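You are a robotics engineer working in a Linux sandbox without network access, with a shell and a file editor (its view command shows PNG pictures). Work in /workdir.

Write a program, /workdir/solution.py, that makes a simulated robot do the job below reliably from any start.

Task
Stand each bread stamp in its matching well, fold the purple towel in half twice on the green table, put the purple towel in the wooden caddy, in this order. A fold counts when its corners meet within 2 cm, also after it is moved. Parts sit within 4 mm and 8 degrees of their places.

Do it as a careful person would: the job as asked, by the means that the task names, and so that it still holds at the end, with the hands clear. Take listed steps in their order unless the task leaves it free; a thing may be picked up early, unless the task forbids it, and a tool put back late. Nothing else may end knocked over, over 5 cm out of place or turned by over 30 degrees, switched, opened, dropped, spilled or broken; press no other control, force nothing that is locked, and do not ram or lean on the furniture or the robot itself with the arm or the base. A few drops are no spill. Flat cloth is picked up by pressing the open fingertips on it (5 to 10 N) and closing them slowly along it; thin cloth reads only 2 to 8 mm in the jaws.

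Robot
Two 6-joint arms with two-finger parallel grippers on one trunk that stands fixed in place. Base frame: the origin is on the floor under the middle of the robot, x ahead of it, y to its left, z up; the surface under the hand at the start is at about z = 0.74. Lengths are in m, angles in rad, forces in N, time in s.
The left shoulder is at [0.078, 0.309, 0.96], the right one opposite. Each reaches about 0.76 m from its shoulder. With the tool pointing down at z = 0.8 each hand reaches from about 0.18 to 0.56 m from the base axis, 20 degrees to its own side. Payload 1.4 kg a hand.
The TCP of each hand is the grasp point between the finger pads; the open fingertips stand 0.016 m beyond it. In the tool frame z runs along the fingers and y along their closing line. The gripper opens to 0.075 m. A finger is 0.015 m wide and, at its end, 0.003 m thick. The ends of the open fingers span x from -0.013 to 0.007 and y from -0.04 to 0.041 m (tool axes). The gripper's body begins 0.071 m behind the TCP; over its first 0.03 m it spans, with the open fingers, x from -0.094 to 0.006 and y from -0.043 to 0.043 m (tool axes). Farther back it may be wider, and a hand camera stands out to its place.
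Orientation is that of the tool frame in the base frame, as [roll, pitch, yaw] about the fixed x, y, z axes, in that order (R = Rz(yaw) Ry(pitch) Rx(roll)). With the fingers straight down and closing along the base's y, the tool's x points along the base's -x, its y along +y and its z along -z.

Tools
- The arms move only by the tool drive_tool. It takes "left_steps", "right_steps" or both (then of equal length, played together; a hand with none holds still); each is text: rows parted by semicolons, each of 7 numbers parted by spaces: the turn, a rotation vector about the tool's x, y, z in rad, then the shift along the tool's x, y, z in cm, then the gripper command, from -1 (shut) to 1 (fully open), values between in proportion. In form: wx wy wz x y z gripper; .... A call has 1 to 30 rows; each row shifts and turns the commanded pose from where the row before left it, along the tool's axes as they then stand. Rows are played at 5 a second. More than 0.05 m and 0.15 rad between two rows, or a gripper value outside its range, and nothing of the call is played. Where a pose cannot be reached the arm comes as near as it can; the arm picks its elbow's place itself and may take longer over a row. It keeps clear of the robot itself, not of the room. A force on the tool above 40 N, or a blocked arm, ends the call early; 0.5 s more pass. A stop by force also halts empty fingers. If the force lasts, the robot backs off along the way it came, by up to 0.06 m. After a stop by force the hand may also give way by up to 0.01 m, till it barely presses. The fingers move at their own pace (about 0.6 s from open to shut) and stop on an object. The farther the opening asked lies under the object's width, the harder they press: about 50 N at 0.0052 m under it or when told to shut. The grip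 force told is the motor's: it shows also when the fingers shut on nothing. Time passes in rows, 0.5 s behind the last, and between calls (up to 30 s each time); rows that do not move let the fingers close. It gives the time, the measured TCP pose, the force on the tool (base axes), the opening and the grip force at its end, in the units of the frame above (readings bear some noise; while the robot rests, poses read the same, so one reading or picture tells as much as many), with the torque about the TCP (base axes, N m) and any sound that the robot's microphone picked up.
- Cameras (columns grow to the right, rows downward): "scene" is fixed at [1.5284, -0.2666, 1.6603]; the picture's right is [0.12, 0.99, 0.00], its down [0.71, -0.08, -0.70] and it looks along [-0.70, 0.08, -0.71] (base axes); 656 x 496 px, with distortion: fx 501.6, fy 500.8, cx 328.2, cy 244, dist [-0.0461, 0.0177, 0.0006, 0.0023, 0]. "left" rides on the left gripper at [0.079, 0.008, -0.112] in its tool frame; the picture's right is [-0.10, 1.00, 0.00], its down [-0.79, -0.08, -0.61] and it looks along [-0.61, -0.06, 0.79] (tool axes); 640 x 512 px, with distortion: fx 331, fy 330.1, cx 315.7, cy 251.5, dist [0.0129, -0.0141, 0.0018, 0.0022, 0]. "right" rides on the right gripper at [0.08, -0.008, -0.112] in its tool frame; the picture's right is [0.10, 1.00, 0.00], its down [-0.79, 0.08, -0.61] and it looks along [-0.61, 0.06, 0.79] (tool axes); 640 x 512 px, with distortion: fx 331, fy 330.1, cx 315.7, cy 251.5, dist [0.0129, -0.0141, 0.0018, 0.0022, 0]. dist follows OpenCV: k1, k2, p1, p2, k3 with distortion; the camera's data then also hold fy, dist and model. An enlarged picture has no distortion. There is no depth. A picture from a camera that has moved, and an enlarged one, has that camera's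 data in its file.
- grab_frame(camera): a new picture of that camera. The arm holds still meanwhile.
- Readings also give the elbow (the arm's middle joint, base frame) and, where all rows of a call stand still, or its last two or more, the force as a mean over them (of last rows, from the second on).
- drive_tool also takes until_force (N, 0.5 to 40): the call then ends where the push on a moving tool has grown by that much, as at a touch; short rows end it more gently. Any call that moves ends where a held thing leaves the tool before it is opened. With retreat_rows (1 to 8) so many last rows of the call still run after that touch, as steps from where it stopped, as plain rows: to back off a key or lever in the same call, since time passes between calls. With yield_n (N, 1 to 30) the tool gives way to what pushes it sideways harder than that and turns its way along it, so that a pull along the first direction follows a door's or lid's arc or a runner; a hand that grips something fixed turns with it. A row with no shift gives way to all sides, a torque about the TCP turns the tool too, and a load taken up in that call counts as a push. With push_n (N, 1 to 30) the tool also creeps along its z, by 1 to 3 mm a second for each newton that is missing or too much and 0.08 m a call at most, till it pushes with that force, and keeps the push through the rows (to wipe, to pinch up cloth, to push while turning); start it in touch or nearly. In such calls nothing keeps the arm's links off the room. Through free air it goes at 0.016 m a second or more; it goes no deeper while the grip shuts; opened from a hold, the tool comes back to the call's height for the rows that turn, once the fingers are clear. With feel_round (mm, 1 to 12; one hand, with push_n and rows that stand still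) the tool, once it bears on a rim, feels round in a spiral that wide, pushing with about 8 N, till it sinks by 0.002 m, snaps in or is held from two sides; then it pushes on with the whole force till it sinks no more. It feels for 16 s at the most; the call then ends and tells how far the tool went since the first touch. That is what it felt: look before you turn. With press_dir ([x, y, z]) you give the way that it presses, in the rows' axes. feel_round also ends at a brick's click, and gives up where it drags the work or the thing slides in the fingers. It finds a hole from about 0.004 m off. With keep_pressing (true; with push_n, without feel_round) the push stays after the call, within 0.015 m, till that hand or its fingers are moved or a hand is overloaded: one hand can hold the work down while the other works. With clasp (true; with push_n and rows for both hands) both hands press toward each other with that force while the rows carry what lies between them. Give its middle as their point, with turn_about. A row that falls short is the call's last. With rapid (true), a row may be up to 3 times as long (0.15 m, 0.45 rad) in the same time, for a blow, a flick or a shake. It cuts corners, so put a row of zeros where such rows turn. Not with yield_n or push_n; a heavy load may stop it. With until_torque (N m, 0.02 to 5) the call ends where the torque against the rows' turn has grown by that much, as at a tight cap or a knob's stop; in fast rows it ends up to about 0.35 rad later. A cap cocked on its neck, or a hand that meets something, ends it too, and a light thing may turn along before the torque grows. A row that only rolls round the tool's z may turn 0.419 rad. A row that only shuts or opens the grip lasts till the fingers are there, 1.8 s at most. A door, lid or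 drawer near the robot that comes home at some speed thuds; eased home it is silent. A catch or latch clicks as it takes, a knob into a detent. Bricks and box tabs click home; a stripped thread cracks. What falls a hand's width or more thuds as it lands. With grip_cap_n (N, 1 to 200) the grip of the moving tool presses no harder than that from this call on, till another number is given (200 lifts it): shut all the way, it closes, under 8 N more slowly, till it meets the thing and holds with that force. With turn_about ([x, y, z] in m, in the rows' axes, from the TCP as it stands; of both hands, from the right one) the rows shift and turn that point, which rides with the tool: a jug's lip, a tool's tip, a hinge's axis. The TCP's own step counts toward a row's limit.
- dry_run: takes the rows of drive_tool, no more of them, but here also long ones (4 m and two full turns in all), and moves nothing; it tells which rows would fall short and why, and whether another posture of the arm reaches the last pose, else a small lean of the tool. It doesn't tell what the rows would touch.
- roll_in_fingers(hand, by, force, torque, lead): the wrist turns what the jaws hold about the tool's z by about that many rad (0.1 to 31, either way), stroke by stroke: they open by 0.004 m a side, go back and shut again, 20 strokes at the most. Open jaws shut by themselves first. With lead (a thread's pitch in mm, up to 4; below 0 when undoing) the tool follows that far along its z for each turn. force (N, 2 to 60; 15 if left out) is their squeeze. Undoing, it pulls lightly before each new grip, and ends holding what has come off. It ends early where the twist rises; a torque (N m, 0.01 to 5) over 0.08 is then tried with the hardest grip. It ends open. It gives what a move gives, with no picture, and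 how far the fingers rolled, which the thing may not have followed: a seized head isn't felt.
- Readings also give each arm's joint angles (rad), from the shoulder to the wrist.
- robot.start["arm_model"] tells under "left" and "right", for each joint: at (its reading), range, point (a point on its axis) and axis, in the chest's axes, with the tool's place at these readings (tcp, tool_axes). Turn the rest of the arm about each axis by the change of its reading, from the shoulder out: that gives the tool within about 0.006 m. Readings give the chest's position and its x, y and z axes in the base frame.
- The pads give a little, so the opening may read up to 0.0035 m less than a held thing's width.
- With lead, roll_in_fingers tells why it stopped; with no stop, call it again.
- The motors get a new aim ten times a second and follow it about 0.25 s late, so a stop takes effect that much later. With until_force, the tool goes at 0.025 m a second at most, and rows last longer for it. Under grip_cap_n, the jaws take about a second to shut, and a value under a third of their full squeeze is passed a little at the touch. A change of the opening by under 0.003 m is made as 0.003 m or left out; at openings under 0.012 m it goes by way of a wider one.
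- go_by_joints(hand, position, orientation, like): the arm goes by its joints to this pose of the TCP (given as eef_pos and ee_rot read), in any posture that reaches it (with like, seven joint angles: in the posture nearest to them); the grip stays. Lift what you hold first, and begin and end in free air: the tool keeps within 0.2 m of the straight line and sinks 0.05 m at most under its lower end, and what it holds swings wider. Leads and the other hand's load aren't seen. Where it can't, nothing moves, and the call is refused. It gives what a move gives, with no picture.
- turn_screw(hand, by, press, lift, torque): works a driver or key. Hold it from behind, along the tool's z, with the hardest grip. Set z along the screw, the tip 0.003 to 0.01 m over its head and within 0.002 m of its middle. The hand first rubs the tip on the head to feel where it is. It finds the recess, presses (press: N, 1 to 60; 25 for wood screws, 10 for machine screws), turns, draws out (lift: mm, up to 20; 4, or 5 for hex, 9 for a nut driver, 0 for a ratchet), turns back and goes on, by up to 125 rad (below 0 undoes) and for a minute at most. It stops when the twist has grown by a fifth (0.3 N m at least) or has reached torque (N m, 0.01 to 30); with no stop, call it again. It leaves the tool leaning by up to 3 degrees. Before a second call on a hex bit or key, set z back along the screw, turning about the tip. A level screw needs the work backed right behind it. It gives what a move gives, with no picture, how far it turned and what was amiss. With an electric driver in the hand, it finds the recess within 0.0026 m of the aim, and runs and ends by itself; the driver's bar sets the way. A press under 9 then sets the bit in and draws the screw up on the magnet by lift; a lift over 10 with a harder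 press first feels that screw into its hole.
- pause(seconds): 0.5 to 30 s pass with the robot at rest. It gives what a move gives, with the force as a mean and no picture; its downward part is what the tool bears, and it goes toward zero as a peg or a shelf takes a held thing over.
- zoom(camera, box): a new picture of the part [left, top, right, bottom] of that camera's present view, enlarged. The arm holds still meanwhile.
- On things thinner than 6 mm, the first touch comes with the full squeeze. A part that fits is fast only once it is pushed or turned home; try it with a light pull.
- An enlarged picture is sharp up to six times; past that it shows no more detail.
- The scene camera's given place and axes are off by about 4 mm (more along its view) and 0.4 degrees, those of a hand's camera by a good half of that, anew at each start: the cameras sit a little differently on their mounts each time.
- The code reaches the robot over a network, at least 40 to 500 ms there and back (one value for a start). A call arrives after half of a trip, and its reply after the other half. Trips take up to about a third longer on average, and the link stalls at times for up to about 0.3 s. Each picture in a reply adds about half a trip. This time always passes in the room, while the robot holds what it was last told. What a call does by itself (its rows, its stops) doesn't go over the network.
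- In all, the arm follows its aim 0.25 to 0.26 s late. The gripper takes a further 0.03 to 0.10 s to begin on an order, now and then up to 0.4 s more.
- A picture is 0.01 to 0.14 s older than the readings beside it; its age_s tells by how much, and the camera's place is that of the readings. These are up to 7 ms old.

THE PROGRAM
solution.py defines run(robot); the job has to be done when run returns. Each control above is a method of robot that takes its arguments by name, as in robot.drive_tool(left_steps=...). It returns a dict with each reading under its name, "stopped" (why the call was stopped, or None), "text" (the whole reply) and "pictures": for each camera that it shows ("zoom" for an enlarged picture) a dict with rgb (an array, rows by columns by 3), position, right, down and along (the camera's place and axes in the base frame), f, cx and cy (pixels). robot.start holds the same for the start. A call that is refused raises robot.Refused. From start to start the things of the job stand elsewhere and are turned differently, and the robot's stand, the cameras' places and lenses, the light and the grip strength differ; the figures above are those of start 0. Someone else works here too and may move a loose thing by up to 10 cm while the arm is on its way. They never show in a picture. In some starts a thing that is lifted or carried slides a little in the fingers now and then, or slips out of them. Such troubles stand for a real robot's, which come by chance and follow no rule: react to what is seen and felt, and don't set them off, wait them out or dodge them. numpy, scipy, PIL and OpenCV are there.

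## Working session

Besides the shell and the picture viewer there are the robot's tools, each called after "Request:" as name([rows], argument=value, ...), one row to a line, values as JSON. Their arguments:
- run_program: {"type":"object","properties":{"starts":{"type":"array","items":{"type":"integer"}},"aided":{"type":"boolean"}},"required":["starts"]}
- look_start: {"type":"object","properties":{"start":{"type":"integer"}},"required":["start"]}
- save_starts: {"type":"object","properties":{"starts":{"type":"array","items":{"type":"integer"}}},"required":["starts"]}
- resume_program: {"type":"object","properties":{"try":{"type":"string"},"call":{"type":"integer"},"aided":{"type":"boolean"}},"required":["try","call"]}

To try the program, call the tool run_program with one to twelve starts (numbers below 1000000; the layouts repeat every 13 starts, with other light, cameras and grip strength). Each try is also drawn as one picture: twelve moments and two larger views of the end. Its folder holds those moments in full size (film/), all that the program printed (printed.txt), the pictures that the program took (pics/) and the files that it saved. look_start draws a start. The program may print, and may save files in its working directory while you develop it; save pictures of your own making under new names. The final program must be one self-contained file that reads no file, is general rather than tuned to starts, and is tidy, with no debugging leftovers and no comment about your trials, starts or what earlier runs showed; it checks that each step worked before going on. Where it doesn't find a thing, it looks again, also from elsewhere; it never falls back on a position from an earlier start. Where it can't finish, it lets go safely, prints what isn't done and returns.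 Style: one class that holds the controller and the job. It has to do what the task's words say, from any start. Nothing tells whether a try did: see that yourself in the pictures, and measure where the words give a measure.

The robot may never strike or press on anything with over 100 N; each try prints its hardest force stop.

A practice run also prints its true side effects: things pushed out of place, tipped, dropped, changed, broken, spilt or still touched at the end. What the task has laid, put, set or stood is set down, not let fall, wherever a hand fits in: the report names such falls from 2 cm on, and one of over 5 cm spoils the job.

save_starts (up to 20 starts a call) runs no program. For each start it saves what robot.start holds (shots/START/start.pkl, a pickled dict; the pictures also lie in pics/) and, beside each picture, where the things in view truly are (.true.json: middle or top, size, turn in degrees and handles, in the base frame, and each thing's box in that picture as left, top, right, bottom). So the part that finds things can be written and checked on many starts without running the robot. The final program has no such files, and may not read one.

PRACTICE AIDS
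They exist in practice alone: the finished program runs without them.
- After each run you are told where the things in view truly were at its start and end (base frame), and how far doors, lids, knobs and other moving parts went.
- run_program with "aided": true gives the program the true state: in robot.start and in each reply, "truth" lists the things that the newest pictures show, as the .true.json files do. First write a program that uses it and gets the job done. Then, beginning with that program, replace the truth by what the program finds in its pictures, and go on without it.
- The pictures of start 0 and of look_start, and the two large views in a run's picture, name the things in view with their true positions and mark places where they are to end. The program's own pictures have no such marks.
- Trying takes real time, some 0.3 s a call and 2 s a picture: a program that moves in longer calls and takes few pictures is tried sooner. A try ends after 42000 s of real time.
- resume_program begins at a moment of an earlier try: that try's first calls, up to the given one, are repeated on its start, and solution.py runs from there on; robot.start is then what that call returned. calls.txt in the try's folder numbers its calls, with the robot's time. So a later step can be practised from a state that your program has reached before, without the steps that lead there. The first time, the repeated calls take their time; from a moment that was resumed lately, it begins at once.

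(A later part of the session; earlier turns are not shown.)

```bash
cd /workdir; cat src/a_head.py src/dev_tail.py src/e66.py src/e76.py src/e78.py
```

```text
"""Stands five bread stamps in their wells, folds a towel twice and lays it in the caddy.

Things are found by fitting their known shapes to the pictures. The caddy also serves as the
target against which the scene camera and the joints of both arms are calibrated.
Lengths are in m and angles in rad, in the base frame unless a comment says otherwise.
"""
from collections import namedtuple
from contextlib import suppress
from itertools import product
from types import SimpleNamespace as Record

import cv2
import numpy as np
from scipy.optimize import least_squares
from scipy.spatial.transform import Rotation
from scipy.stats import theilslopes

X, Y, Z = np.eye(3)
TABLE_Z, TABLE_LENGTH = 0.74, 1.2

LEFT, RIGHT = "left", "right"
SIDE = {LEFT: 1, RIGHT: -1}
JOINT_RANGE = np.array([[-2.58, 3.01], [-1.53, 2.05], [0.04, 3.05], [-1.53, 1.53], [0.04, 3.1], [-2.05, 2.05]])
JOINT_STIFFNESS = np.array([80, 80, 80, 10, 10, 10])  # N m per rad
UPPER_ARM, FOREARM = 0.264, np.array([0.245, 0, 0.06])
WRIST_TO_TCP = np.array([0.044, 0, 0.1663])
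FINGERTIP = np.array([-0.003, 0, 0.016])
FULL_OPENING = 0.075
CHEST_CLEAR = 0.19  # the least x of a wrist in front of the chest
HAND = np.zeros(3), np.eye(3)  # the tool's pose in its own frame
FINGER_SECTIONS = ((0.016, -0.007, 0.003), (0.008, -0.012, 0.005), (0, -0.018, 0.007), (-0.01, -0.027, 0.01), (-0.02, -0.036, 0.013),
                   (-0.03, -0.047, 0.017), (-0.04, -0.06, 0.022), (-0.052, -0.094, 0.026), (-0.068, -0.094, 0.027))  # z, least x, thickness
FINGER_ENDS = np.array([[0.003, 0.04, 0.016], [0.003, -0.04, 0.016]])  # as a hand's camera sees them, in tool axes

# The five stamps and their wells go by their colours, from the largest to the smallest.
RED, YELLOW, WHITE, GREEN, BLUE, WOOD, TABLE, BOARD, GREY, PURPLE, SHADED_WOOD = range(11)
STAMP_NAMES = ("largest", "large", "medium", "small", "smallest")
HEAD_RADIUS = np.array([0.027, 0.0235, 0.02, 0.017, 0.014])
WELLS = np.array([[x, 0.101, 0.008] for x in (-0.1034, -0.0388, 0.0188, 0.0704, 0.1165)])
TOWEL_WIDTH, TOWEL_LENGTH, STRIP_LENGTH = 0.317, 0.46, 0.465
HOVER = 0.06  # how far from a stamp the open hand stops to look at it
OVERHANG = 0.0175  # how far a hem may jut past the table's edge and still stay level
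HALF_SPAN = 0.175  # from the open towel's middle to where a hand takes it

# Each colour as a chain of regressions on g = log(green), r = log(red) - g and b = log(blue) - g:
# mean and spread of g; mean, slope on g and spread of r; mean, slopes on g and r, spread of b.
COLOURS = np.float32([
    [3.48, 0.45, 1.30, -0.25, 0.15, -0.37, 0.08, -0.09, 0.12],
    [4.52, 0.45, 0.42, -0.28, 0.07, -1.43, -0.38, -1.64, 0.19],
    [4.89, 0.33, 0.11, -0.16, 0.05, -0.18, 0.00, -1.04, 0.05],
    [4.24, 0.45, -0.67, -0.19, 0.19, -0.85, 0.05, 0.16, 0.12],
    [3.81, 0.45, -0.37, -0.12, 0.17, 0.34, -0.07, -0.52, 0.08],
    [4.71, 0.40, 0.38, -0.33, 0.07, -0.67, -0.10, -1.12, 0.17],
    [5.05, 0.35, -0.25, 0.20, 0.08, -0.21, 0.15, 0.00, 0.07],
    [5.12, 0.22, 0.15, -0.22, 0.04, -0.37, 0.10, -1.57, 0.05],
    [3.65, 0.42, 0.06, 0.01, 0.07, -0.13, 0.05, -0.06, 0.09],
    [4.55, 0.45, 0.44, -0.35, 0.11, 0.40, -0.10, 0.59, 0.08]])


# A stage of a move: the TCP's pose, the jaws' opening, a downward push in N and the least number of
# rows to take for it. What is None stays as it was.
Step = namedtuple("Step", "position axes opening push rows", defaults=[None] * 5)


# What an arm's readings miss: offsets of its joints, a shift of its base, and a turn and a shift of its camera.
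JOINTS, BASE, CAMERA_TURN, CAMERA_SHIFT = slice(0, 6), slice(6, 9), slice(9, 12), slice(12, 15)
ERROR_SPREAD = np.r_[0.004, 0.004, 0.004, 0.06, 0.04, 0.05, np.repeat([0.05, 0.003], 3), 0.002, 0.002, 0.003]


class Trouble(Exception):
    """A step did not go as planned."""


# ---------------------------------------------------------------- geometry and kinematics

def turn(vector):
    return cv2.Rodrigues(np.asarray(vector, float))[0]


def turn_between(start, end):
    """The rotation vector, in the axes of start, that leads to end."""
    return Rotation.from_matrix(start.T @ end).as_rotvec()


def unit(vector):
    return vector / np.linalg.norm(vector, axis=-1, keepdims=True)


def heading(vector):
    return np.arctan2(vector[1], vector[0])


def level(angle):
    return np.array([np.cos(angle), np.sin(angle), 0])


def angle_between(start, end):
    """The turn about z that leads from one direction to another."""
    return heading(turn(-heading(start) * Z) @ end)


def flat(point):
    return np.array([point[0], point[1], TABLE_Z])


def tool_axes(azimuth, tilt, roll=0.0):
    """Fingers down, then tilted to point toward the azimuth, then rolled about themselves."""
    return turn(azimuth * Z) @ turn(-tilt * Y) @ np.diag([-1.0, 1, -1]) @ turn(roll * Z)


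def edge_axes(inward, lean, tilt):
    """Jaws closing across an edge; the fingers tilt along it and then lean to point inward."""
    along = np.cross(inward, Z)
    return turn(lean * along) @ tool_axes(heading(along), tilt)


def fingertips(position, axes):
    return position + axes @ FINGERTIP


def tips_at(point, axes, *rest, **named):
    """The step that brings the middle of the fingertips to a point."""
    return Step(point - axes @ FINGERTIP, axes, *rest, **named)


def between(start, end, part):
    position, opening, push = (old + part * (new - old) for old, new in
                               ((start.position, end.position), (start.opening, end.opening), (start.push, end.push)))
    return Step(position, start.axes @ turn(part * turn_between(start.axes, end.axes)), opening, push)


def shoulder(hand):
    return np.array([0.06, 0.3 * SIDE[hand], 0.96])


def pose_of(hand, q):
    """The position and axes of the TCP at these joint angles."""
    side = SIDE[hand]
    axes = turn(-side * q[0] * Z)
    position = shoulder(hand) + axes @ (0.02 * X)
    for angle, link in ((q[1], UPPER_ARM * Z), (q[2] - np.pi / 2, FOREARM), (q[3], 0.074 * X)):
        axes = axes @ turn(angle * Y)
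        position = position + axes @ link
    axes = axes @ turn(side * (q[4] - np.pi / 2) * Z) @ turn(-side * q[5] * X) @ turn(np.pi / 2 * Y)
    return position + axes @ WRIST_TO_TCP, axes


def joints_of(hand, position, axes, offsets=0):
    """The joint angles for one pose or many, and the room they leave to their limits (below 0: out of reach)."""
    x, y, z = np.moveaxis(position - axes @ WRIST_TO_TCP - shoulder(hand), -1, 0)
    (_, jaw_x, tool_x), (_, jaw_y, tool_y), (_, jaw_z, tool_z) = np.moveaxis(axes, (-2, -1), (0, 1))
    azimuth = np.arctan2(y, x)
    tool, jaw = (tool_x + 1j * tool_y) / np.exp(1j * azimuth), (jaw_x + 1j * jaw_y) / np.exp(1j * azimuth)
    lean = np.arcsin(np.clip(tool.imag, -1, 1))
    pitch = (np.arctan2(-tool_z, tool.real) + np.pi / 2) % (2 * np.pi) - np.pi / 2
    pitched = (jaw.real + 1j * jaw_z) * np.exp(1j * pitch)
    roll = np.arctan2(pitched.imag, jaw.imag * np.cos(lean) - pitched.real * np.sin(lean))
    out, up = np.hypot(x, y) - 0.02 - 0.074 * np.cos(pitch), z + 0.074 * np.sin(pitch)
    span, fore = np.hypot(out, up), np.linalg.norm(FOREARM)
    bend = np.arccos(np.clip((span ** 2 - UPPER_ARM ** 2 - fore ** 2) / (2 * UPPER_ARM * fore), -1, 1))
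    lift = np.arctan2(out, up) - np.arctan2(fore * np.sin(bend), UPPER_ARM + fore * np.cos(bend))
    elbow, side = bend + np.arctan2(FOREARM[2], FOREARM[0]), SIDE[hand]
    q = np.stack([-side * azimuth, lift, elbow, pitch - lift - elbow + np.pi / 2, np.pi / 2 + side * lean, -side * roll], -1) - offsets
    return q, np.minimum(10 * (UPPER_ARM + fore - span), np.minimum(q - JOINT_RANGE[:, 0], JOINT_RANGE[:, 1] - q).min(-1))


# ---------------------------------------------------------------- shapes
# A body has axes R and an origin t. It consists of cones (x, y, r0, z0, r1, z1, colour) around
# its z and of boxes (two corners, colour). Colour -1 marks a surface of no definite colour.

def lathe(x, y, profile, colours):
    return [(x, y, *profile[i], *profile[i + 1], colour) for i, colour in enumerate(colours)]


def caddy_body(axes, origin):
    cones = []
    for kind, ((x, y, floor), r) in enumerate(zip(WELLS, HEAD_RADIUS)):
        ring = [(r + 0.0043, floor), (r + 0.0043, 0.0246), (r + 0.003, 0.0247), (r + 0.0005, floor)]
        cones += lathe(x, y, ring, [kind] * 3)
    x, y, wall, floor, top = 0.1448, 0.14, 0.0065, 0.008, 0.0288
    walls = [(-x, at, x, at + wall) for at in (-y, 0.062, y - wall)] + [(at, -y, at + wall, y) for at in (-x, x - wall)]
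    boxes = [(-x, -y, 0, x, y, floor, SHADED_WOOD)]
    boxes += [(x0, y0, top - 1e-5, x1, y1, top, WOOD) for x0, y0, x1, y1 in walls]
    boxes += [(x0, y0, floor, x1, y1, top - 1e-5, SHADED_WOOD) for x0, y0, x1, y1 in walls]
    return Record(R=axes, t=origin, cones=np.array(cones), boxes=np.array(boxes))


def board_body(axes, origin):
    return Record(R=axes, t=origin, cones=np.zeros((0, 7)), boxes=np.array([[-0.16, -0.04, 0, 0.16, 0.04, 0.01, BOARD]]))


def stamp_profile(kind):
    """Radius and height along a stamp, from the ends of its pins to the end of its handle."""
    r = HEAD_RADIUS[kind]
    return np.array([(0, 0), (r - 0.002, 0.0001), (r - 0.002, 0.0099), (r, 0.01), (r, 0.0183), (r, 0.0256), (r, 0.0262),
                     (0.0086, 0.036), (0.0132, 0.0697), (0.0124, 0.0864), (0.0067, 0.092), (0, 0.0921)])


def stamp_body(kind, axes, origin):
    cones = lathe(0, 0, stamp_profile(kind), [-1, -1, -1, WOOD, kind] + [WOOD] * 6)
    return Record(R=axes, t=origin, cones=np.array(cones), boxes=np.zeros((0, 7)), kind=kind)


def placed(body, points):
    return points @ body.R.T + body.t


def covers(body, points):
    """Whether these points lie over the base of the caddy or over the board."""
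    return (abs((points - body.t) @ body.R[:, :2]) < body.boxes[0, 3:5]).all(-1)


def carried(body, start, end):
    """A body as it lies after its holder has moved from one pose to another."""
    spin = end[1] @ start[1].T
    return Record(**{**vars(body), "R": spin @ body.R, "t": end[0] + spin @ (body.t - start[0])})


# ---------------------------------------------------------------- pictures

def make_view(picture):
    """An undistorted picture with its camera (K, R, t) and each pixel's chance of each colour."""
    matrix = np.array([[picture["f"], 0, picture["cx"]], [0, picture.get("fy", picture["f"]), picture["cy"]], [0, 0, 1]])
    rgb = picture["rgb"]
    if picture.get("dist") is not None:
        rgb = cv2.undistort(rgb, matrix, np.array(picture["dist"], float))
    image = cv2.GaussianBlur(rgb.astype(np.float32), (0, 0), 0.7)
    axes = Rotation.from_matrix(np.stack([picture[name] for name in ("right", "down", "along")], 1)).as_matrix()
    return Record(image=image, chance=colour_chances(image), K=matrix, R=axes, t=np.array(picture["position"], float))


def colour_chances(image):
    """How well each pixel suits each colour, from 0 to 1, after balancing the picture on the table's green."""
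    red, green, blue = cv2.split(np.log(image + 6))
    tones = np.array([green, red - green, blue - green])
    table = (tones[0] > 4.3) & (tones[1] < -0.1) & (abs(tones[2] + 0.2) < 0.25)
    if table.mean() > 0.03:
        tones -= 0.7 * (np.median(tones[:, table], axis=1) - COLOURS[TABLE, [0, 2, 5]])[:, None, None]
    chance = []
    for g0, g_spread, r0, r_on_g, r_spread, b0, b_on_g, b_on_r, b_spread in COLOURS:
        g, r, b = tones[0] - g0, tones[1] - r0, tones[2] - b0
        miss = (g / g_spread) ** 2 + ((r - r_on_g * g) / r_spread) ** 2 + ((b - b_on_g * g - b_on_r * r) / b_spread) ** 2
        chance.append((1 + miss / 8) ** -4.5 / (g_spread * r_spread * b_spread) ** 0.7)
    chance = np.array(chance) / sum(chance) * np.clip((image.max(2) - 8) / 20, 0, 1)
    chance[WOOD] += 0.3 * (chance[WHITE] + chance[BOARD] + chance[YELLOW])
    return np.concatenate([chance, [np.maximum(chance[WOOD], 0.6 * np.clip((70 - image.max(2)) / 30, 0, 1) * (tones[1] > 0.1))]])


def project(view, points):
    seen = (points - view.t) @ view.R @ view.K.T
    return seen[..., :2] / np.maximum(seen[..., 2:], 1e-3)


def rays(view, pixels):
    return np.concatenate([pixels, np.ones_like(pixels[..., :1])], -1) @ np.linalg.inv(view.K).T @ view.R.T


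def on_level(view, pixels, height):
    ray = rays(view, pixels)
    return view.t + ray * (height - view.t[2]) / np.minimum(ray[..., 2:], -1e-6)


def chance_at(view, colour, pixels):
    """The chance of a colour at these pixels; 0 outside the picture."""
    height, width = view.image.shape[:2]
    x, y = np.moveaxis(np.rint(pixels).astype(int), -1, 0)
    return view.chance[colour, y.clip(0, height - 1), x.clip(0, width - 1)] * ((x >= 0) & (x < width) & (y >= 0) & (y < height))


def cast(view, pixels, bodies):
    """Depth, colour and body index (-1: the table) of what these pixels should show."""
    ray = rays(view, pixels)
    depth = (TABLE_Z - view.t[2]) / np.minimum(ray[:, 2], -1e-6)
    colour, owner = np.full(len(ray), TABLE), np.full(len(ray), -1)
    for index, body in enumerate(bodies):
        eye, way = (view.t - body.t) @ body.R, ray @ body.R + 1e-12
        wx, wy, wz = way.T[:, :, None]
        x, y, r0, z0, r1, z1, colours = body.cones.T
        slope = (r1 - r0) / (z1 - z0)
        dx, dy, radius = eye[0] - x, eye[1] - y, r0 + slope * (eye[2] - z0)
        a, b = wx ** 2 + wy ** 2 - (slope * wz) ** 2, dx * wx + dy * wy - radius * slope * wz
        root = b * b - a * (dx ** 2 + dy ** 2 - radius ** 2)
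        hits = (np.array([-1, 1])[:, None, None] * np.sqrt(abs(root)) - b) / a
        part = (eye[2] + hits * wz - z0) / (z1 - z0)
        hits = np.where((root > 0) & (part >= 0) & (part <= 1) & (hits > 0), hits, np.inf).min(0)
        low, high = (body.boxes[:, :3] - eye) / way[:, None], (body.boxes[:, 3:6] - eye) / way[:, None]
        enter, leave = np.minimum(low, high).max(2), np.maximum(low, high).min(2)
        hits = np.hstack([hits, np.where((enter < leave) & (enter > 0), enter, np.inf)])
        nearer = hits.min(1) < depth
        depth[nearer], owner[nearer] = hits.min(1)[nearer], index
        colour[nearer] = np.r_[colours, body.boxes[:, 6]][hits.argmin(1)[nearer]]
    return depth, colour, owner


def outline(view, body):
    """Points on a body's rims, level edges and silhouette, and their tangents, in its own frame."""
    eye = (view.t - body.t) @ body.R
    gap = 4 * max(np.linalg.norm(eye), 0.15) / view.K[0, 0]
    points, tangents, lines = [], [], []
    for x, y, r0, z0, r1, z1, _ in body.cones:
        middle = np.array([x, y, 0])
        for radius, z in [(r0, z0), (r1, z1)] if z1 < z0 else [(r0, z0)]:
            angles = np.linspace(0, 2 * np.pi, int(2 * np.pi * radius / gap), endpoint=False)
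            around = np.c_[np.cos(angles), np.sin(angles), 0 * angles]
            points.append(middle + radius * around + z * Z)
            tangents.append(np.cross(Z, around))
        grazing = (r0 + (r1 - r0) * (eye[2] - z0) / (z1 - z0)) / np.hypot(eye[0] - x, eye[1] - y)
        if abs(grazing) < 1 and abs(z1 - z0) > 0.002:
< truncated lines 309-424 >
...en)
    cells = np.stack(np.meshgrid(*[np.arange(-26, 27) * 0.01] * 2, indexing="ij"), -1)
    best = []
    for angle in np.radians(np.arange(-90, 90, 4)):
        beyond = (abs(cells @ turn(angle * Z)[:2, :2]) - half).max(-1)
        masks = np.float32([beyond < 0, (beyond > 0.01) & (beyond < 0.03)])
        score = sum(cv2.filter2D(seen, -1, mask / mask.sum(), borderType=cv2.BORDER_CONSTANT) for seen, mask in zip((inside, outside), masks))
        best.append((score.max(), angle, score.argmax()))
    _, angle, index = max(best)
    return turn(angle * Z), np.append(grid.reshape(-1, 3)[index, :2], TABLE_Z)


def fingertip_pixels(views):
    """Where a hand's pictures show the ends of its dark open fingers, or None."""
    light, seen = np.sqrt(np.max([view.image.max(2) for view in views], 0)), []
    for column, row in project(Record(K=views[0].K, R=views[0].mount[0], t=views[0].mount[1]), FINGER_ENDS).astype(int) - 20:
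        patch = light[row:row + 40, column:column + 40]
        dark, bright = np.percentile(patch, [10, 55])
        finger = np.clip(2 * (bright - patch) / (bright - dark + 1e-6) - 0.5, 0, 1)
        finger *= cv2.dilate(np.uint8(largest_patch(finger > 0.5)), np.ones((3, 3)))
        area = finger.sum(1).cumsum()
        if area[0] > 0 or area[-1] < 100 or bright - dark < 2:
            return None
        seen.append([column + np.interp(40, area, (finger @ np.arange(40)).cumsum()) / 40, row + np.interp(40, area, np.arange(40))])
    return np.array(seen)


def largest_patch(mask):
    count, labels, stats, _ = cv2.connectedComponentsWithStats(mask.astype(np.uint8))
    return labels == 1 + stats[1:, cv2.CC_STAT_AREA].argmax() if count > 1 else mask


def table_grid(middle, half, cell, height=0.002):
    """Points in rows along y and columns along x around a point of the table."""
    xs, ys = (at + cell * np.arange(-round(reach / cell), round(reach / cell) + 1) for at, reach in zip(middle, half))
    return np.stack(np.meshgrid(xs, ys, [TABLE_Z + height], indexing="ij"), -1)[:, :, 0]


def from_above(view, grid):
    """The chances of the towel's ground, of its stripes and of the table at the points of a grid."""
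    pixels = project(view, grid).astype(np.float32)
    layers = view.chance[PURPLE], view.chance[WHITE] + view.chance[BOARD], view.chance[TABLE]
    return np.stack([cv2.remap(layer.astype(np.float32), pixels, None, cv2.INTER_LINEAR) for layer in layers], -1)


def near_right_corner(view, point):
    """The corner of the table that is nearest to the robot and on its right."""
    grid = table_grid(point, (0.4, 0.9), 0.002, 0)
    seen = from_above(view, grid)
    top = largest_patch(cv2.morphologyEx(np.uint8(seen[..., 0] + seen[..., 2] > 0.5), cv2.MORPH_CLOSE, np.ones((9, 1))))
    near, right = grid[top.argmax(0)[top.any(0)], 0, 0], grid[0, top.argmax(1)[top.any(1)], 1]
    return flat([np.percentile(near, 30), np.median(right)])


def edge_beside(view, point, inward):
    """Moves a point that is nearly on the table's edge onto it, if a hand's camera above the table shows enough of the edge."""
    along, depth = np.arange(-0.25, 0.25, 0.002), np.arange(-0.025, 0.025, 0.0005)
    seen = from_above(view, flat(point) + along[:, None, None] * np.cross(inward, Z) + depth[:, None] * inward)
    top = seen[..., 2] > 0.5
    clear = top[:, -10:].all(1) & ~top[:, :10].any(1) & (seen[..., 0] < 0.5).all(1)
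    return flat(point) + inward * (theilslopes(depth[-top[clear].sum(1)], along[clear])[1] if clear.sum() > 40 else 0)


def towel_points(view, middle, height=0.002, half=(0.35, 0.4), rim=True):
    """The points of a 1 mm grid around a place at which the view shows the towel, with its light rim or only as far as it is purple."""
    grid = table_grid(middle, half, 0.001, height)
    seen, disc = from_above(view, grid), cv2.getStructuringElement(cv2.MORPH_ELLIPSE, (29, 29))
    purple = cv2.morphologyEx(np.uint8(seen[..., 0] > 0.5), cv2.MORPH_OPEN, np.ones((3, 3))) * (grid[..., 0] > 0.2)
    near = cv2.dilate(purple, disc)
    cloth = near * (seen[..., 0] + seen[..., 1] > 0.5) if rim else cv2.erode(near, disc)
    cloth = cv2.morphologyEx(cv2.morphologyEx(cloth, cv2.MORPH_CLOSE, np.ones((5, 5))), cv2.MORPH_OPEN, np.ones((3, 3)))
    return grid[largest_patch(cloth > 0)]


def corner_of(points, way):
    """The corner of a patch of points that lies farthest along a diagonal way."""
    if not len(points):
        raise Trouble("a corner is not seen where it should be")
    reach = points @ unit(way)
    return flat(points[reach > reach.max() - 0.003].mean(0) + 0.003 * unit(way))


def border_of(points, through, way, half=0.015):
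    """Where a patch of points ends along a way, going by a band around the line through a point."""
    along, beside = (points - through) @ way, (points - through) @ np.cross(Z, way)
    lanes = [along[abs(beside - at) < 0.001] for at in np.arange(-half, half, 0.002)]
    ends = [lane.max() for lane in lanes if len(lane)]
    if len(ends) < len(lanes) / 2:
        raise Trouble("an edge is not seen where it should be")
    return flat(through + np.median(ends) * way)


def rectangle_of(points, way):
    """The rectangle around a patch of points, along its main axes; its length is taken along the one that is nearest to a way."""
    main = heading(np.linalg.eigh(np.cov(points[:, :2].T))[1][:, 1])
    along = max((level(main + side * np.pi / 2) for side in range(4)), key=lambda side: side @ way)
    axes = np.array([along, np.cross(along, Z)])
    low, high = np.percentile(points @ axes.T, [1, 99], axis=0)
    length, breadth = (high - low) / 0.98
    return Record(middle=flat((low + high) / 2 @ axes), along=along, across=axes[1], length=length, breadth=breadth)


def cloth_shift(close_view, view, point):
    """How far the cloth around a point lies, in a close view, from where another view has it."""
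    close, wide = from_above(close_view, table_grid(point, (0.08, 0.08), 0.001)), from_above(view, table_grid(point, (0.1, 0.1), 0.001))
    close, wide = (cv2.GaussianBlur(seen, (0, 0), 1.5) for seen in (close, wide))
    both = cv2.matchTemplate(wide.sum(2), close.sum(2), cv2.TM_CCORR)
    score = cv2.matchTemplate(wide, close, cv2.TM_CCORR) / np.maximum(both, 500)
    shifts = table_grid(np.zeros(2), (0.02, 0.02), 0.001)[..., :2]
    best = np.unravel_index((score - 15 * (shifts ** 2).sum(2)).argmax(), score.shape)
    return np.append(-shifts[best], 0), score[best]

import builtins, os, pickle, time
np.set_printoptions(precision=4, suppress=True, linewidth=170)
def log(*a):
    with open('log.txt', 'a') as f: builtins.print(*a, file=f)
def things(r): return {t['name'] + ('_top' if 'top' in t else ''): t for t in r.get('truth', [])}
def start_no(): return int(os.getcwd().split('start')[-1].split('_')[0])
class Spy:
    def __init__(s, robot): s.r = robot; s.start = robot.start; s.Refused = robot.Refused; s.truth = things(robot.start); s.n = 0; s.pics = []
    def __getattr__(s, name):
        def call(**kw):
            r = getattr(s.r, name)(**kw); s.n += 1; s.truth.update(things(r)); s.last = r
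            x = [l for l in r['text'].split('\n') if not l.startswith(('left_', 'right_', 'chest', 'clock', 'left joints', 'right joints'))]
            if any(x) and name == "drive_tool": log('  TEXT', s.n, ' '.join(x)[:300])
            if 'out of reach' in r['text']: log('  ROWS', {k: str(v)[:300] for k, v in kw.items()}, r['text'])
            return r
        return call
class Dev(Job):
    def __init__(s, robot):
        super().__init__(Spy(robot))
    def drive(s, *a, **k):
        r = super().drive(*a, **k)
        if s.overview is not None: s.save()
        return r
    def show(s, *hands, tag=''):
        for h in hands:
            p, R = s.pose(h); g, G = s.goal[h][:2]
            dq = joints_of(h, *s.read_pose(h))[0] - joints_of(h, *s.aim[h])[0]
            log(tag, '#%d' % s.robot.n, h[0], 't', s.reading['clock'], p, 'err', ((p - g) * 1000).round(1), np.degrees(G @ turn_between(G, R)).round(1), 'dq', (dq * 1000).round(), 'F', s.reading[h + '_force'], 'w', s.width(h), s.reading[h + '_grip_force'])
    def towel(s, tag=''):
        t = s.robot.truth['purple towel']
        C = np.array(t['own_corners']); D = np.linalg.norm(C[:, None] - C[None], axis=2)
        u = unit((np.array(t['centre']) - C.mean(0)) * [1, 1, 0]); a = turn(-0.62 * Z) @ u; rel = (C[:0:-1] - C[0]) @ np.array([a, -np.cross(a, Z), Z]).T
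        if D.max() < 0.09: log('TOWEL', tag, '#%d' % s.robot.n, 'at', C[0].round(3), 'loop,closed,up', *(rel * 1000).round().astype(int), 'max', round(D.max() * 1000), 'top', t['top_z'], 'open', t['lies_open'])
        else: log('TOWEL', tag, '#%d' % s.robot.n, C.round(3).tolist(), '1-0, 2-3', *((C[[1, 2]] - C[[0, 3]]) * 1000).round().astype(int), 'top', t['top_z'], 'open', t['lies_open'])
        return C
    def save(s, name='state.pkl'):
        pickle.dump({k: v for k, v in s.__dict__.items() if k not in ('robot', 'reading', 'fit_log') and not k.startswith('overview')} | dict(goal={h: tuple(g) for h, g in s.goal.items()}, overview=Record(K=s.overview.K, R=s.overview.R, t=s.overview.t, image=np.zeros((*s.overview.image.shape[:2], 0)))), open('%03d_' % s.robot.n + name, 'wb'))
    def load(s, f):
        d = pickle.load(open(f, 'rb')); s.__dict__.update(d)
        s.goal = {h: Step(*g) for h, g in d['goal'].items()}; s.overview.image = np.zeros((496, 656, 0))
    def z(s, p, w=0.6, tag=''):
        s.scene_view(np.array(p, float), w); return s.towel(tag)

def dry(j, plans):
    aim, goal = dict(j.aim), dict(j.goal)
    k = {h + '_steps': ';'.join(j.row_to(h, s._replace(opening=0.0)) for s in plans[h]) for h in plans}
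    j.aim, j.goal = aim, goal
    return j.robot.dry_run(**k)
Dev.note = lambda s, **k: log('  note', '#%d' % s.robot.n, ' '.join(f'{a} {np.round(b, 4)}' for a, b in k.items()))
def _peek(s, p, tag, w=0.4):
    s.z(p, w, tag); log('    widths', s.width(LEFT), s.width(RIGHT))
Dev.peek = _peek
def _find_folded(s, *a, **k):
    P = Job.find_folded(s, *a, **k); s.towel('seen'); s.save(); return P
Dev.find_folded = _find_folded
def _bodies(s, without=None): return Job.bodies(s, without) + getattr(s, 'virtual', [])
Dev.bodies = _bodies
def fake_stamps(s):
    s.stamps = {}; s.virtual = [s.in_its_well(k) for k in range(5)]; s.board = board_body(s.caddy.R, placed(s.caddy, np.array([0.02, 0.21, 0])))
def _find_towel(s):
    T = Job.find_towel(s); C = s.towel('flat'); log('   found', T.middle, C.mean(0), heading(T.across), T.whole); return T
Dev.find_towel = _find_towel
def _calibrate(s):
    Job.calibrate(s); s.off = s.caddy.t - s.robot.truth['wooden caddy']['centre']; s.off[2] = 0; s.save()
    log('CAL off', s.off, 'yaw', heading(s.caddy.R[:, 0]), 'corner', s.table_corner, 'chi', (s.fit_log.fun[39:] ** 2).mean().round(2), len(s.fit_log.fun), *[(s.error[h] * 1000).round().astype(int) for h in SIDE])
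Dev.calibrate = _calibrate
def true_mid(s, kind):
    t = s.robot.truth.get(STAMP_NAMES[kind] + ' bread stamp')
    return (np.array(t['centre']) + s.off, t['tilt']) if t else (np.zeros(3), None)
def report(s, tag, stamp):
    c, tilt = true_mid(s, stamp.kind)
    log('   ', tag, '#%d' % s.robot.n, 't', s.reading['clock'], 'kind', stamp.kind, 'est-true', ((placed(stamp, 0.046 * Z) - c) * 1000).round(1), 'tilt', round(np.degrees(np.arccos(min(1, stamp.R[2, 2]))), 1), tilt, 'true-well', ((c - 0.046 * Z - s.well(stamp.kind)) * 1000).round(1), 'w', s.width(LEFT))
def keep(s, view, tag):
    v = Record(**{k: x for k, x in vars(view).items() if k not in ('chance', 'image')}, rgb=np.uint8(view.image.clip(0, 255).round()))
    pickle.dump(dict(view=v, truth=dict(s.robot.truth), off=getattr(s, 'off', None), caddy=s.caddy, board=s.board, stamps=s.stamps, held=s.held, pose=s.pose(LEFT), corner=s.table_corner), open('%03d_%s.view' % (s.robot.n, tag), 'wb'))
    return view
Dev.hand_view = lambda s, hand: keep(s, Job.hand_view(s, hand), hand)
Dev.scene_view = lambda s, *a: keep(s, Job.scene_view(s, *a), 'scene')
def _survey(s):
    Job.survey(s); b = s.robot.truth['stamp board']
    log('SURVEY board', ((s.board.t - b['centre'] - s.off) * 1000).round(1), np.degrees(heading(s.board.R[:, 0])).round(1), b['yaw'] - 90)
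    for st in s.stamps.values(): report(s, 'found', st)
    s.save()
Dev.survey = _survey
def _see_held(s, view, *a):
    st = Job.see_held(s, view, *a); report(s, 'held', st); return st
Dev.see_held = _see_held
def desc(A):
    az = heading(A[:, 1]) - np.pi / 2; return 'az %d tilt %d' % ((np.degrees(az) + 180) % 360 - 180, np.degrees(np.arctan2(A[:, 2] @ level(az), -A[2, 2])))
def _take(s, stamp, grasp):
    log('TAKE #%d' % s.robot.n, stamp.kind, 'cost %.2f' % grasp.cost, grasp.along, desc(grasp.step.axes), 'real %d' % (time.time() - T0)); Job.take(s, stamp, grasp)
Dev.take = _take
def _release(s, opening):
    k = s.held.kind; log('    release', desc(s.goal[LEFT].axes))
    try: Job.release(s, opening)
    finally:
        if k in s.stamps: report(s, 'SET', s.stamps[k])
    s.save()
Dev.release = _release
T0 = time.time()
def print(*a): log('PRINT', *a); builtins.print(*a)
def _settle(s, *a, **k):
    n = s.robot.n; Job.settle(s, *a, **k); log('    settle', s.robot.n - n, ((s.pose(LEFT)[0] - s.goal[LEFT].position) * 1000).round(1))
Dev.settle = _settle
Dev.peek_hand = lambda s, tag: s.hand_view(LEFT) if getattr(s, 'verbose', 0) else None
ALONG, ACROSS = -0.005, 0.0
def _raw(j, tag, p):
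    if not getattr(j, 'verbose', 0): return
    h = min(SIDE, key=j.width); j.scene_view(np.array(p, float) + 0.08 * Y, 0.5); t = j.robot.truth['purple towel']; C = np.array(t['own_corners'])
    log(tag, '#%d' % j.robot.n, 'tip', ((j.tip(h) - j.off) * 1000).round(), *(C * 1000).round().astype(int), 'top', t['top_z'], 'w', j.width(h))
Dev.raw = _raw
P = dict(gap=0.048, out=0.01, at=0.072, rise=0.004, push=4, stages=3)
def next_trial():
    import json
    L = open('/workdir/trials.txt').read().strip().split('\n')
    open('/workdir/trials.txt', 'w').write('\n'.join(L[1:]) + '\n')
    P.update(eval('dict(' + L[0] + ')')); log('TRIAL', L[0])
def resumed(robot):
    j = Dev(robot); n = start_no()
    j.load('/workdir/runs/' + open('/workdir/points.txt').read().split('\n%d ' % n)[1].split()[0] + '_state.pkl')
    return j
def run(robot):
    j = Dev(robot); j.calibrate(); fake_stamps(j)
    for step in (j.fold_lengthwise, j.fold_across, j.stow_towel):
        log('=====', step.__name__, j.robot.n, 'real', round(time.time() - T0)); step()
    log('real', time.time() - T0)
def run(robot):
    j = resumed(robot); P['near'] = 1
    for step in (j.fold_across, j.stow_towel):
        log('=====', step.__name__, j.robot.n, 'real', round(time.time() - T0)); step(); j.verbose = 1
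    log('real', time.time() - T0)
def run(robot):
    j = resumed(robot); P['near'] = 1; j.verbose = 1; next_trial()
    j.carry_in(); p = j.find_packet(0.016); log('RES end', p.middle - j.in_caddy(0, -0.036), heading(p.along), p.length, p.breadth)
    log('real', time.time() - T0)
```

```bash
cd /workdir; sed -n 305,428p src/a_head.py
```

```text
            points.append(middle + radius * around + z * Z)
            tangents.append(np.cross(Z, around))
        grazing = (r0 + (r1 - r0) * (eye[2] - z0) / (z1 - z0)) / np.hypot(eye[0] - x, eye[1] - y)
        if abs(grazing) < 1 and abs(z1 - z0) > 0.002:
            for angle in heading(eye - middle) + np.array([1, -1]) * np.arccos(grazing):
                lines.append((middle + r0 * level(angle) + z0 * Z, middle + r1 * level(angle) + z1 * Z))
    for x0, y0, z0, x1, y1, z1, _ in body.boxes:
        for z in (z0, z1) if z1 - z0 > 0.001 else ():
            corners = np.array([[x0, y0, z], [x1, y0, z], [x1, y1, z], [x0, y1, z]])
            lines += zip(corners, np.roll(corners, 1, 0))
    for start, end in lines:
        count = max(1, int(np.linalg.norm(end - start) / gap))
        points.append(start + (np.arange(count)[:, None] + 0.5) / count * (end - start))
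        tangents.append(np.tile(unit(end - start), (count, 1)))
    return np.vstack(points), np.vstack(tangents)


def expected_edges(view, body, others, shading=False):
    """The outline points that should show as a change of colour, or also those with a change of shade only."""
    points, tangents = outline(view, body)
    pixels = project(view, placed(body, points))
    normals = unit((project(view, placed(body, points + 1e-4 * tangents)) - pixels) @ [[0, 1], [-1, 0]] + 1e-12)
    distance = (placed(body, points) - view.t) @ view.R[:, 2]
    keep = (pixels > 4).all(1) & (pixels < np.array(view.image.shape[1::-1]) - 5).all(1) & (distance > 0.02)
    points, pixels, normals, distance = points[keep], pixels[keep], normals[keep], distance[keep]
    probes = np.vstack([pixels + step * normals for step in (-2, -0.15, 0.15, 2)])
    depth, colour, owner = (found.reshape(4, -1) for found in cast(view, probes, [body, *others]))
    unhidden = depth[1:3].min(0) > distance - 0.002 - 0.004 * (depth[1:3].max(0) > distance + 0.004)
    keep = (colour[1] != colour[2]) & (colour[0] == colour[1]) & (colour[2] == colour[3]) & (colour.min(0) >= 0)
    keep &= unhidden & (owner[1:3] == 0).any(0) & (shading | ~np.isin(colour, (WOOD, SHADED_WOOD)).all(0))
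    return Record(view=view, points=points[keep], pixels=pixels[keep], normals=normals[keep],
                  before=colour[1][keep], after=colour[2][keep])


def match_edges(edges, reach):
    """Where, within reach pixels along its normal, each expected edge is seen, and how surely."""
    view, steps = edges.view, np.arange(-reach - 3, reach + 3.01, 0.5)
    line = (edges.pixels[:, None] + steps[:, None] * edges.normals[:, None]).astype(np.float32)
    before, after = chance_at(view, edges.before[:, None], line), chance_at(view, edges.after[:, None], line)
    fit = np.sqrt(np.maximum(before[:, :-12], before[:, 2:-10]) * np.maximum(after[:, 12:], after[:, 10:-2]))
    shade = np.sqrt(cv2.remap(view.image, line, None, cv2.INTER_LINEAR, borderMode=cv2.BORDER_REPLICATE) + 4)
    change = shade[:, 7:-5] - shade[:, 5:-7]
    change = np.linalg.norm(change - 0.6 * change.mean(2, keepdims=True), axis=2)
    steps, rows, around = steps[6:-6], np.arange(len(line)), np.array([[-1], [0], [1]])
    best = (fit * np.sqrt(change) * (1 - 0.3 * (steps / reach) ** 2)).argmax(1).clip(1, len(steps) - 2)
    for _ in range(2):
        best = (best + change[rows, best + around].argmax(0) - 1).clip(1, len(steps) - 2)
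    low, peak, high = change[rows, best + around]
    offset = steps[best] + 0.5 * np.clip(0.5 * (low - high) / np.minimum(low - 2 * peak + high, -1e-6), -0.5, 0.5)
    edges.found = edges.pixels + offset[:, None] * edges.normals
    edges.weight = np.clip((fit[rows, best] - 0.15) / 0.4, 0, 1)
    return edges


def best_shift(view, body, reach, others=()):
    """The shift of the whole outline that suits the colours best, and its score from 0 to 1."""
    edges = expected_edges(view, body, others)
    if not len(edges.points):
        return np.zeros(2), 0.0
    some = slice(None, None, len(edges.points) // 200 + 1)
    steps = np.arange(-reach, reach + 1, 2)
    shifts = np.array(list(product(steps, steps)))[:, None]
    pixels, across = edges.pixels[some] + shifts, 3 * edges.normals[some]
    score = np.sqrt(chance_at(view, edges.before[some], pixels - across) * chance_at(view, edges.after[some], pixels + across)).mean(1)
    return shifts[score.argmax(), 0], score.max()


def align(views, body, put, start, spread, reaches, others=()):
    """Fits the values with which put() places a body or a camera so that the body's edges lie as seen."""
    values = start = np.array(start, float)
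    for reach in reaches:
        put(values)
        edges = [expected_edges(view, body, others, reach < 4) for view in views]
        edges = [match_edges(one, reach) for one in edges if len(one.points) > 3]
        if not edges:
            return Record(values=values, count=0, share=0.0, certainty=np.zeros((len(start), len(start))))
        weight, scale = np.concatenate([one.weight for one in edges]), max(0.5, reach / 4)

        def misses(trial):
            put(trial)
            return np.concatenate([((project(e.view, placed(body, e.points)) - e.found) * e.normals).sum(1) for e in edges])

        def residuals(trial):
            miss = misses(trial)
            return np.r_[weight * np.sign(miss) * scale * np.sqrt(np.log1p((miss / scale) ** 2)), (trial - start) / spread]

        solution = least_squares(residuals, values, x_scale=0.01, max_nfev=15)
        values = solution.x
    good = (weight > 0.5) & (abs(misses(values)) < 1.2)
    return Record(values=values, count=good.sum(), share=good.mean(), certainty=solution.jac.T @ solution.jac)


def align_camera(view, body, reach, spread=(0.1, 0.02), others=()):
    """Moves a view's camera to where it sees the body as the picture does."""
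    axes, origin = view.R, view.t

    def put(values):
        view.R, view.t = axes @ turn(values[:3]), origin + values[3:]

    shift = best_shift(view, body, reach, others)[0] / view.K[0, 0]
    return align([view], body, put, [shift[1], -shift[0], 0, 0, 0, 0], np.repeat(spread, 3), (14, 8, 4, 3, 2), others)


def align_flat(views, body, reaches=(14, 8, 4, 3, 2), others=()):
    """Slides and turns a body on the table to where the views show it."""
    axes, origin = body.R, body.t

    def put(values):
        body.R, body.t = turn(values[2] * Z) @ axes, origin + [values[0], values[1], 0]

    return align(views, body, put, np.zeros(3), np.array([0.05, 0.05, 0.3]), reaches, others)


def find_rectangle(view, colours, half, height, others=()):
    """Turn and place of the rectangle of these colours and half size that is best ringed by the table."""
    grid = np.stack(np.meshgrid(np.arange(0.1, 1.1, 0.01), np.arange(-0.8, 0.9, 0.01), [height], indexing="ij"), -1)[:, :, 0]
    pixels = project(view, grid)
    hidden = cast(view, pixels.reshape(-1, 2), others)[2].reshape(grid.shape[:2]) >= 0
    inside = sum(chance_at(view, one, pixels) for one in colours).clip(0, 1) * ~hidden
    outside = np.maximum(chance_at(view, TABLE, pixels), hidden)
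    cells = np.stack(np.meshgrid(*[np.arange(-26, 27) * 0.01] * 2, indexing="ij"), -1)
    best = []
    for angle in np.radians(np.arange(-90, 90, 4)):
        beyond = (abs(cells @ turn(angle * Z)[:2, :2]) - half).max(-1)
```

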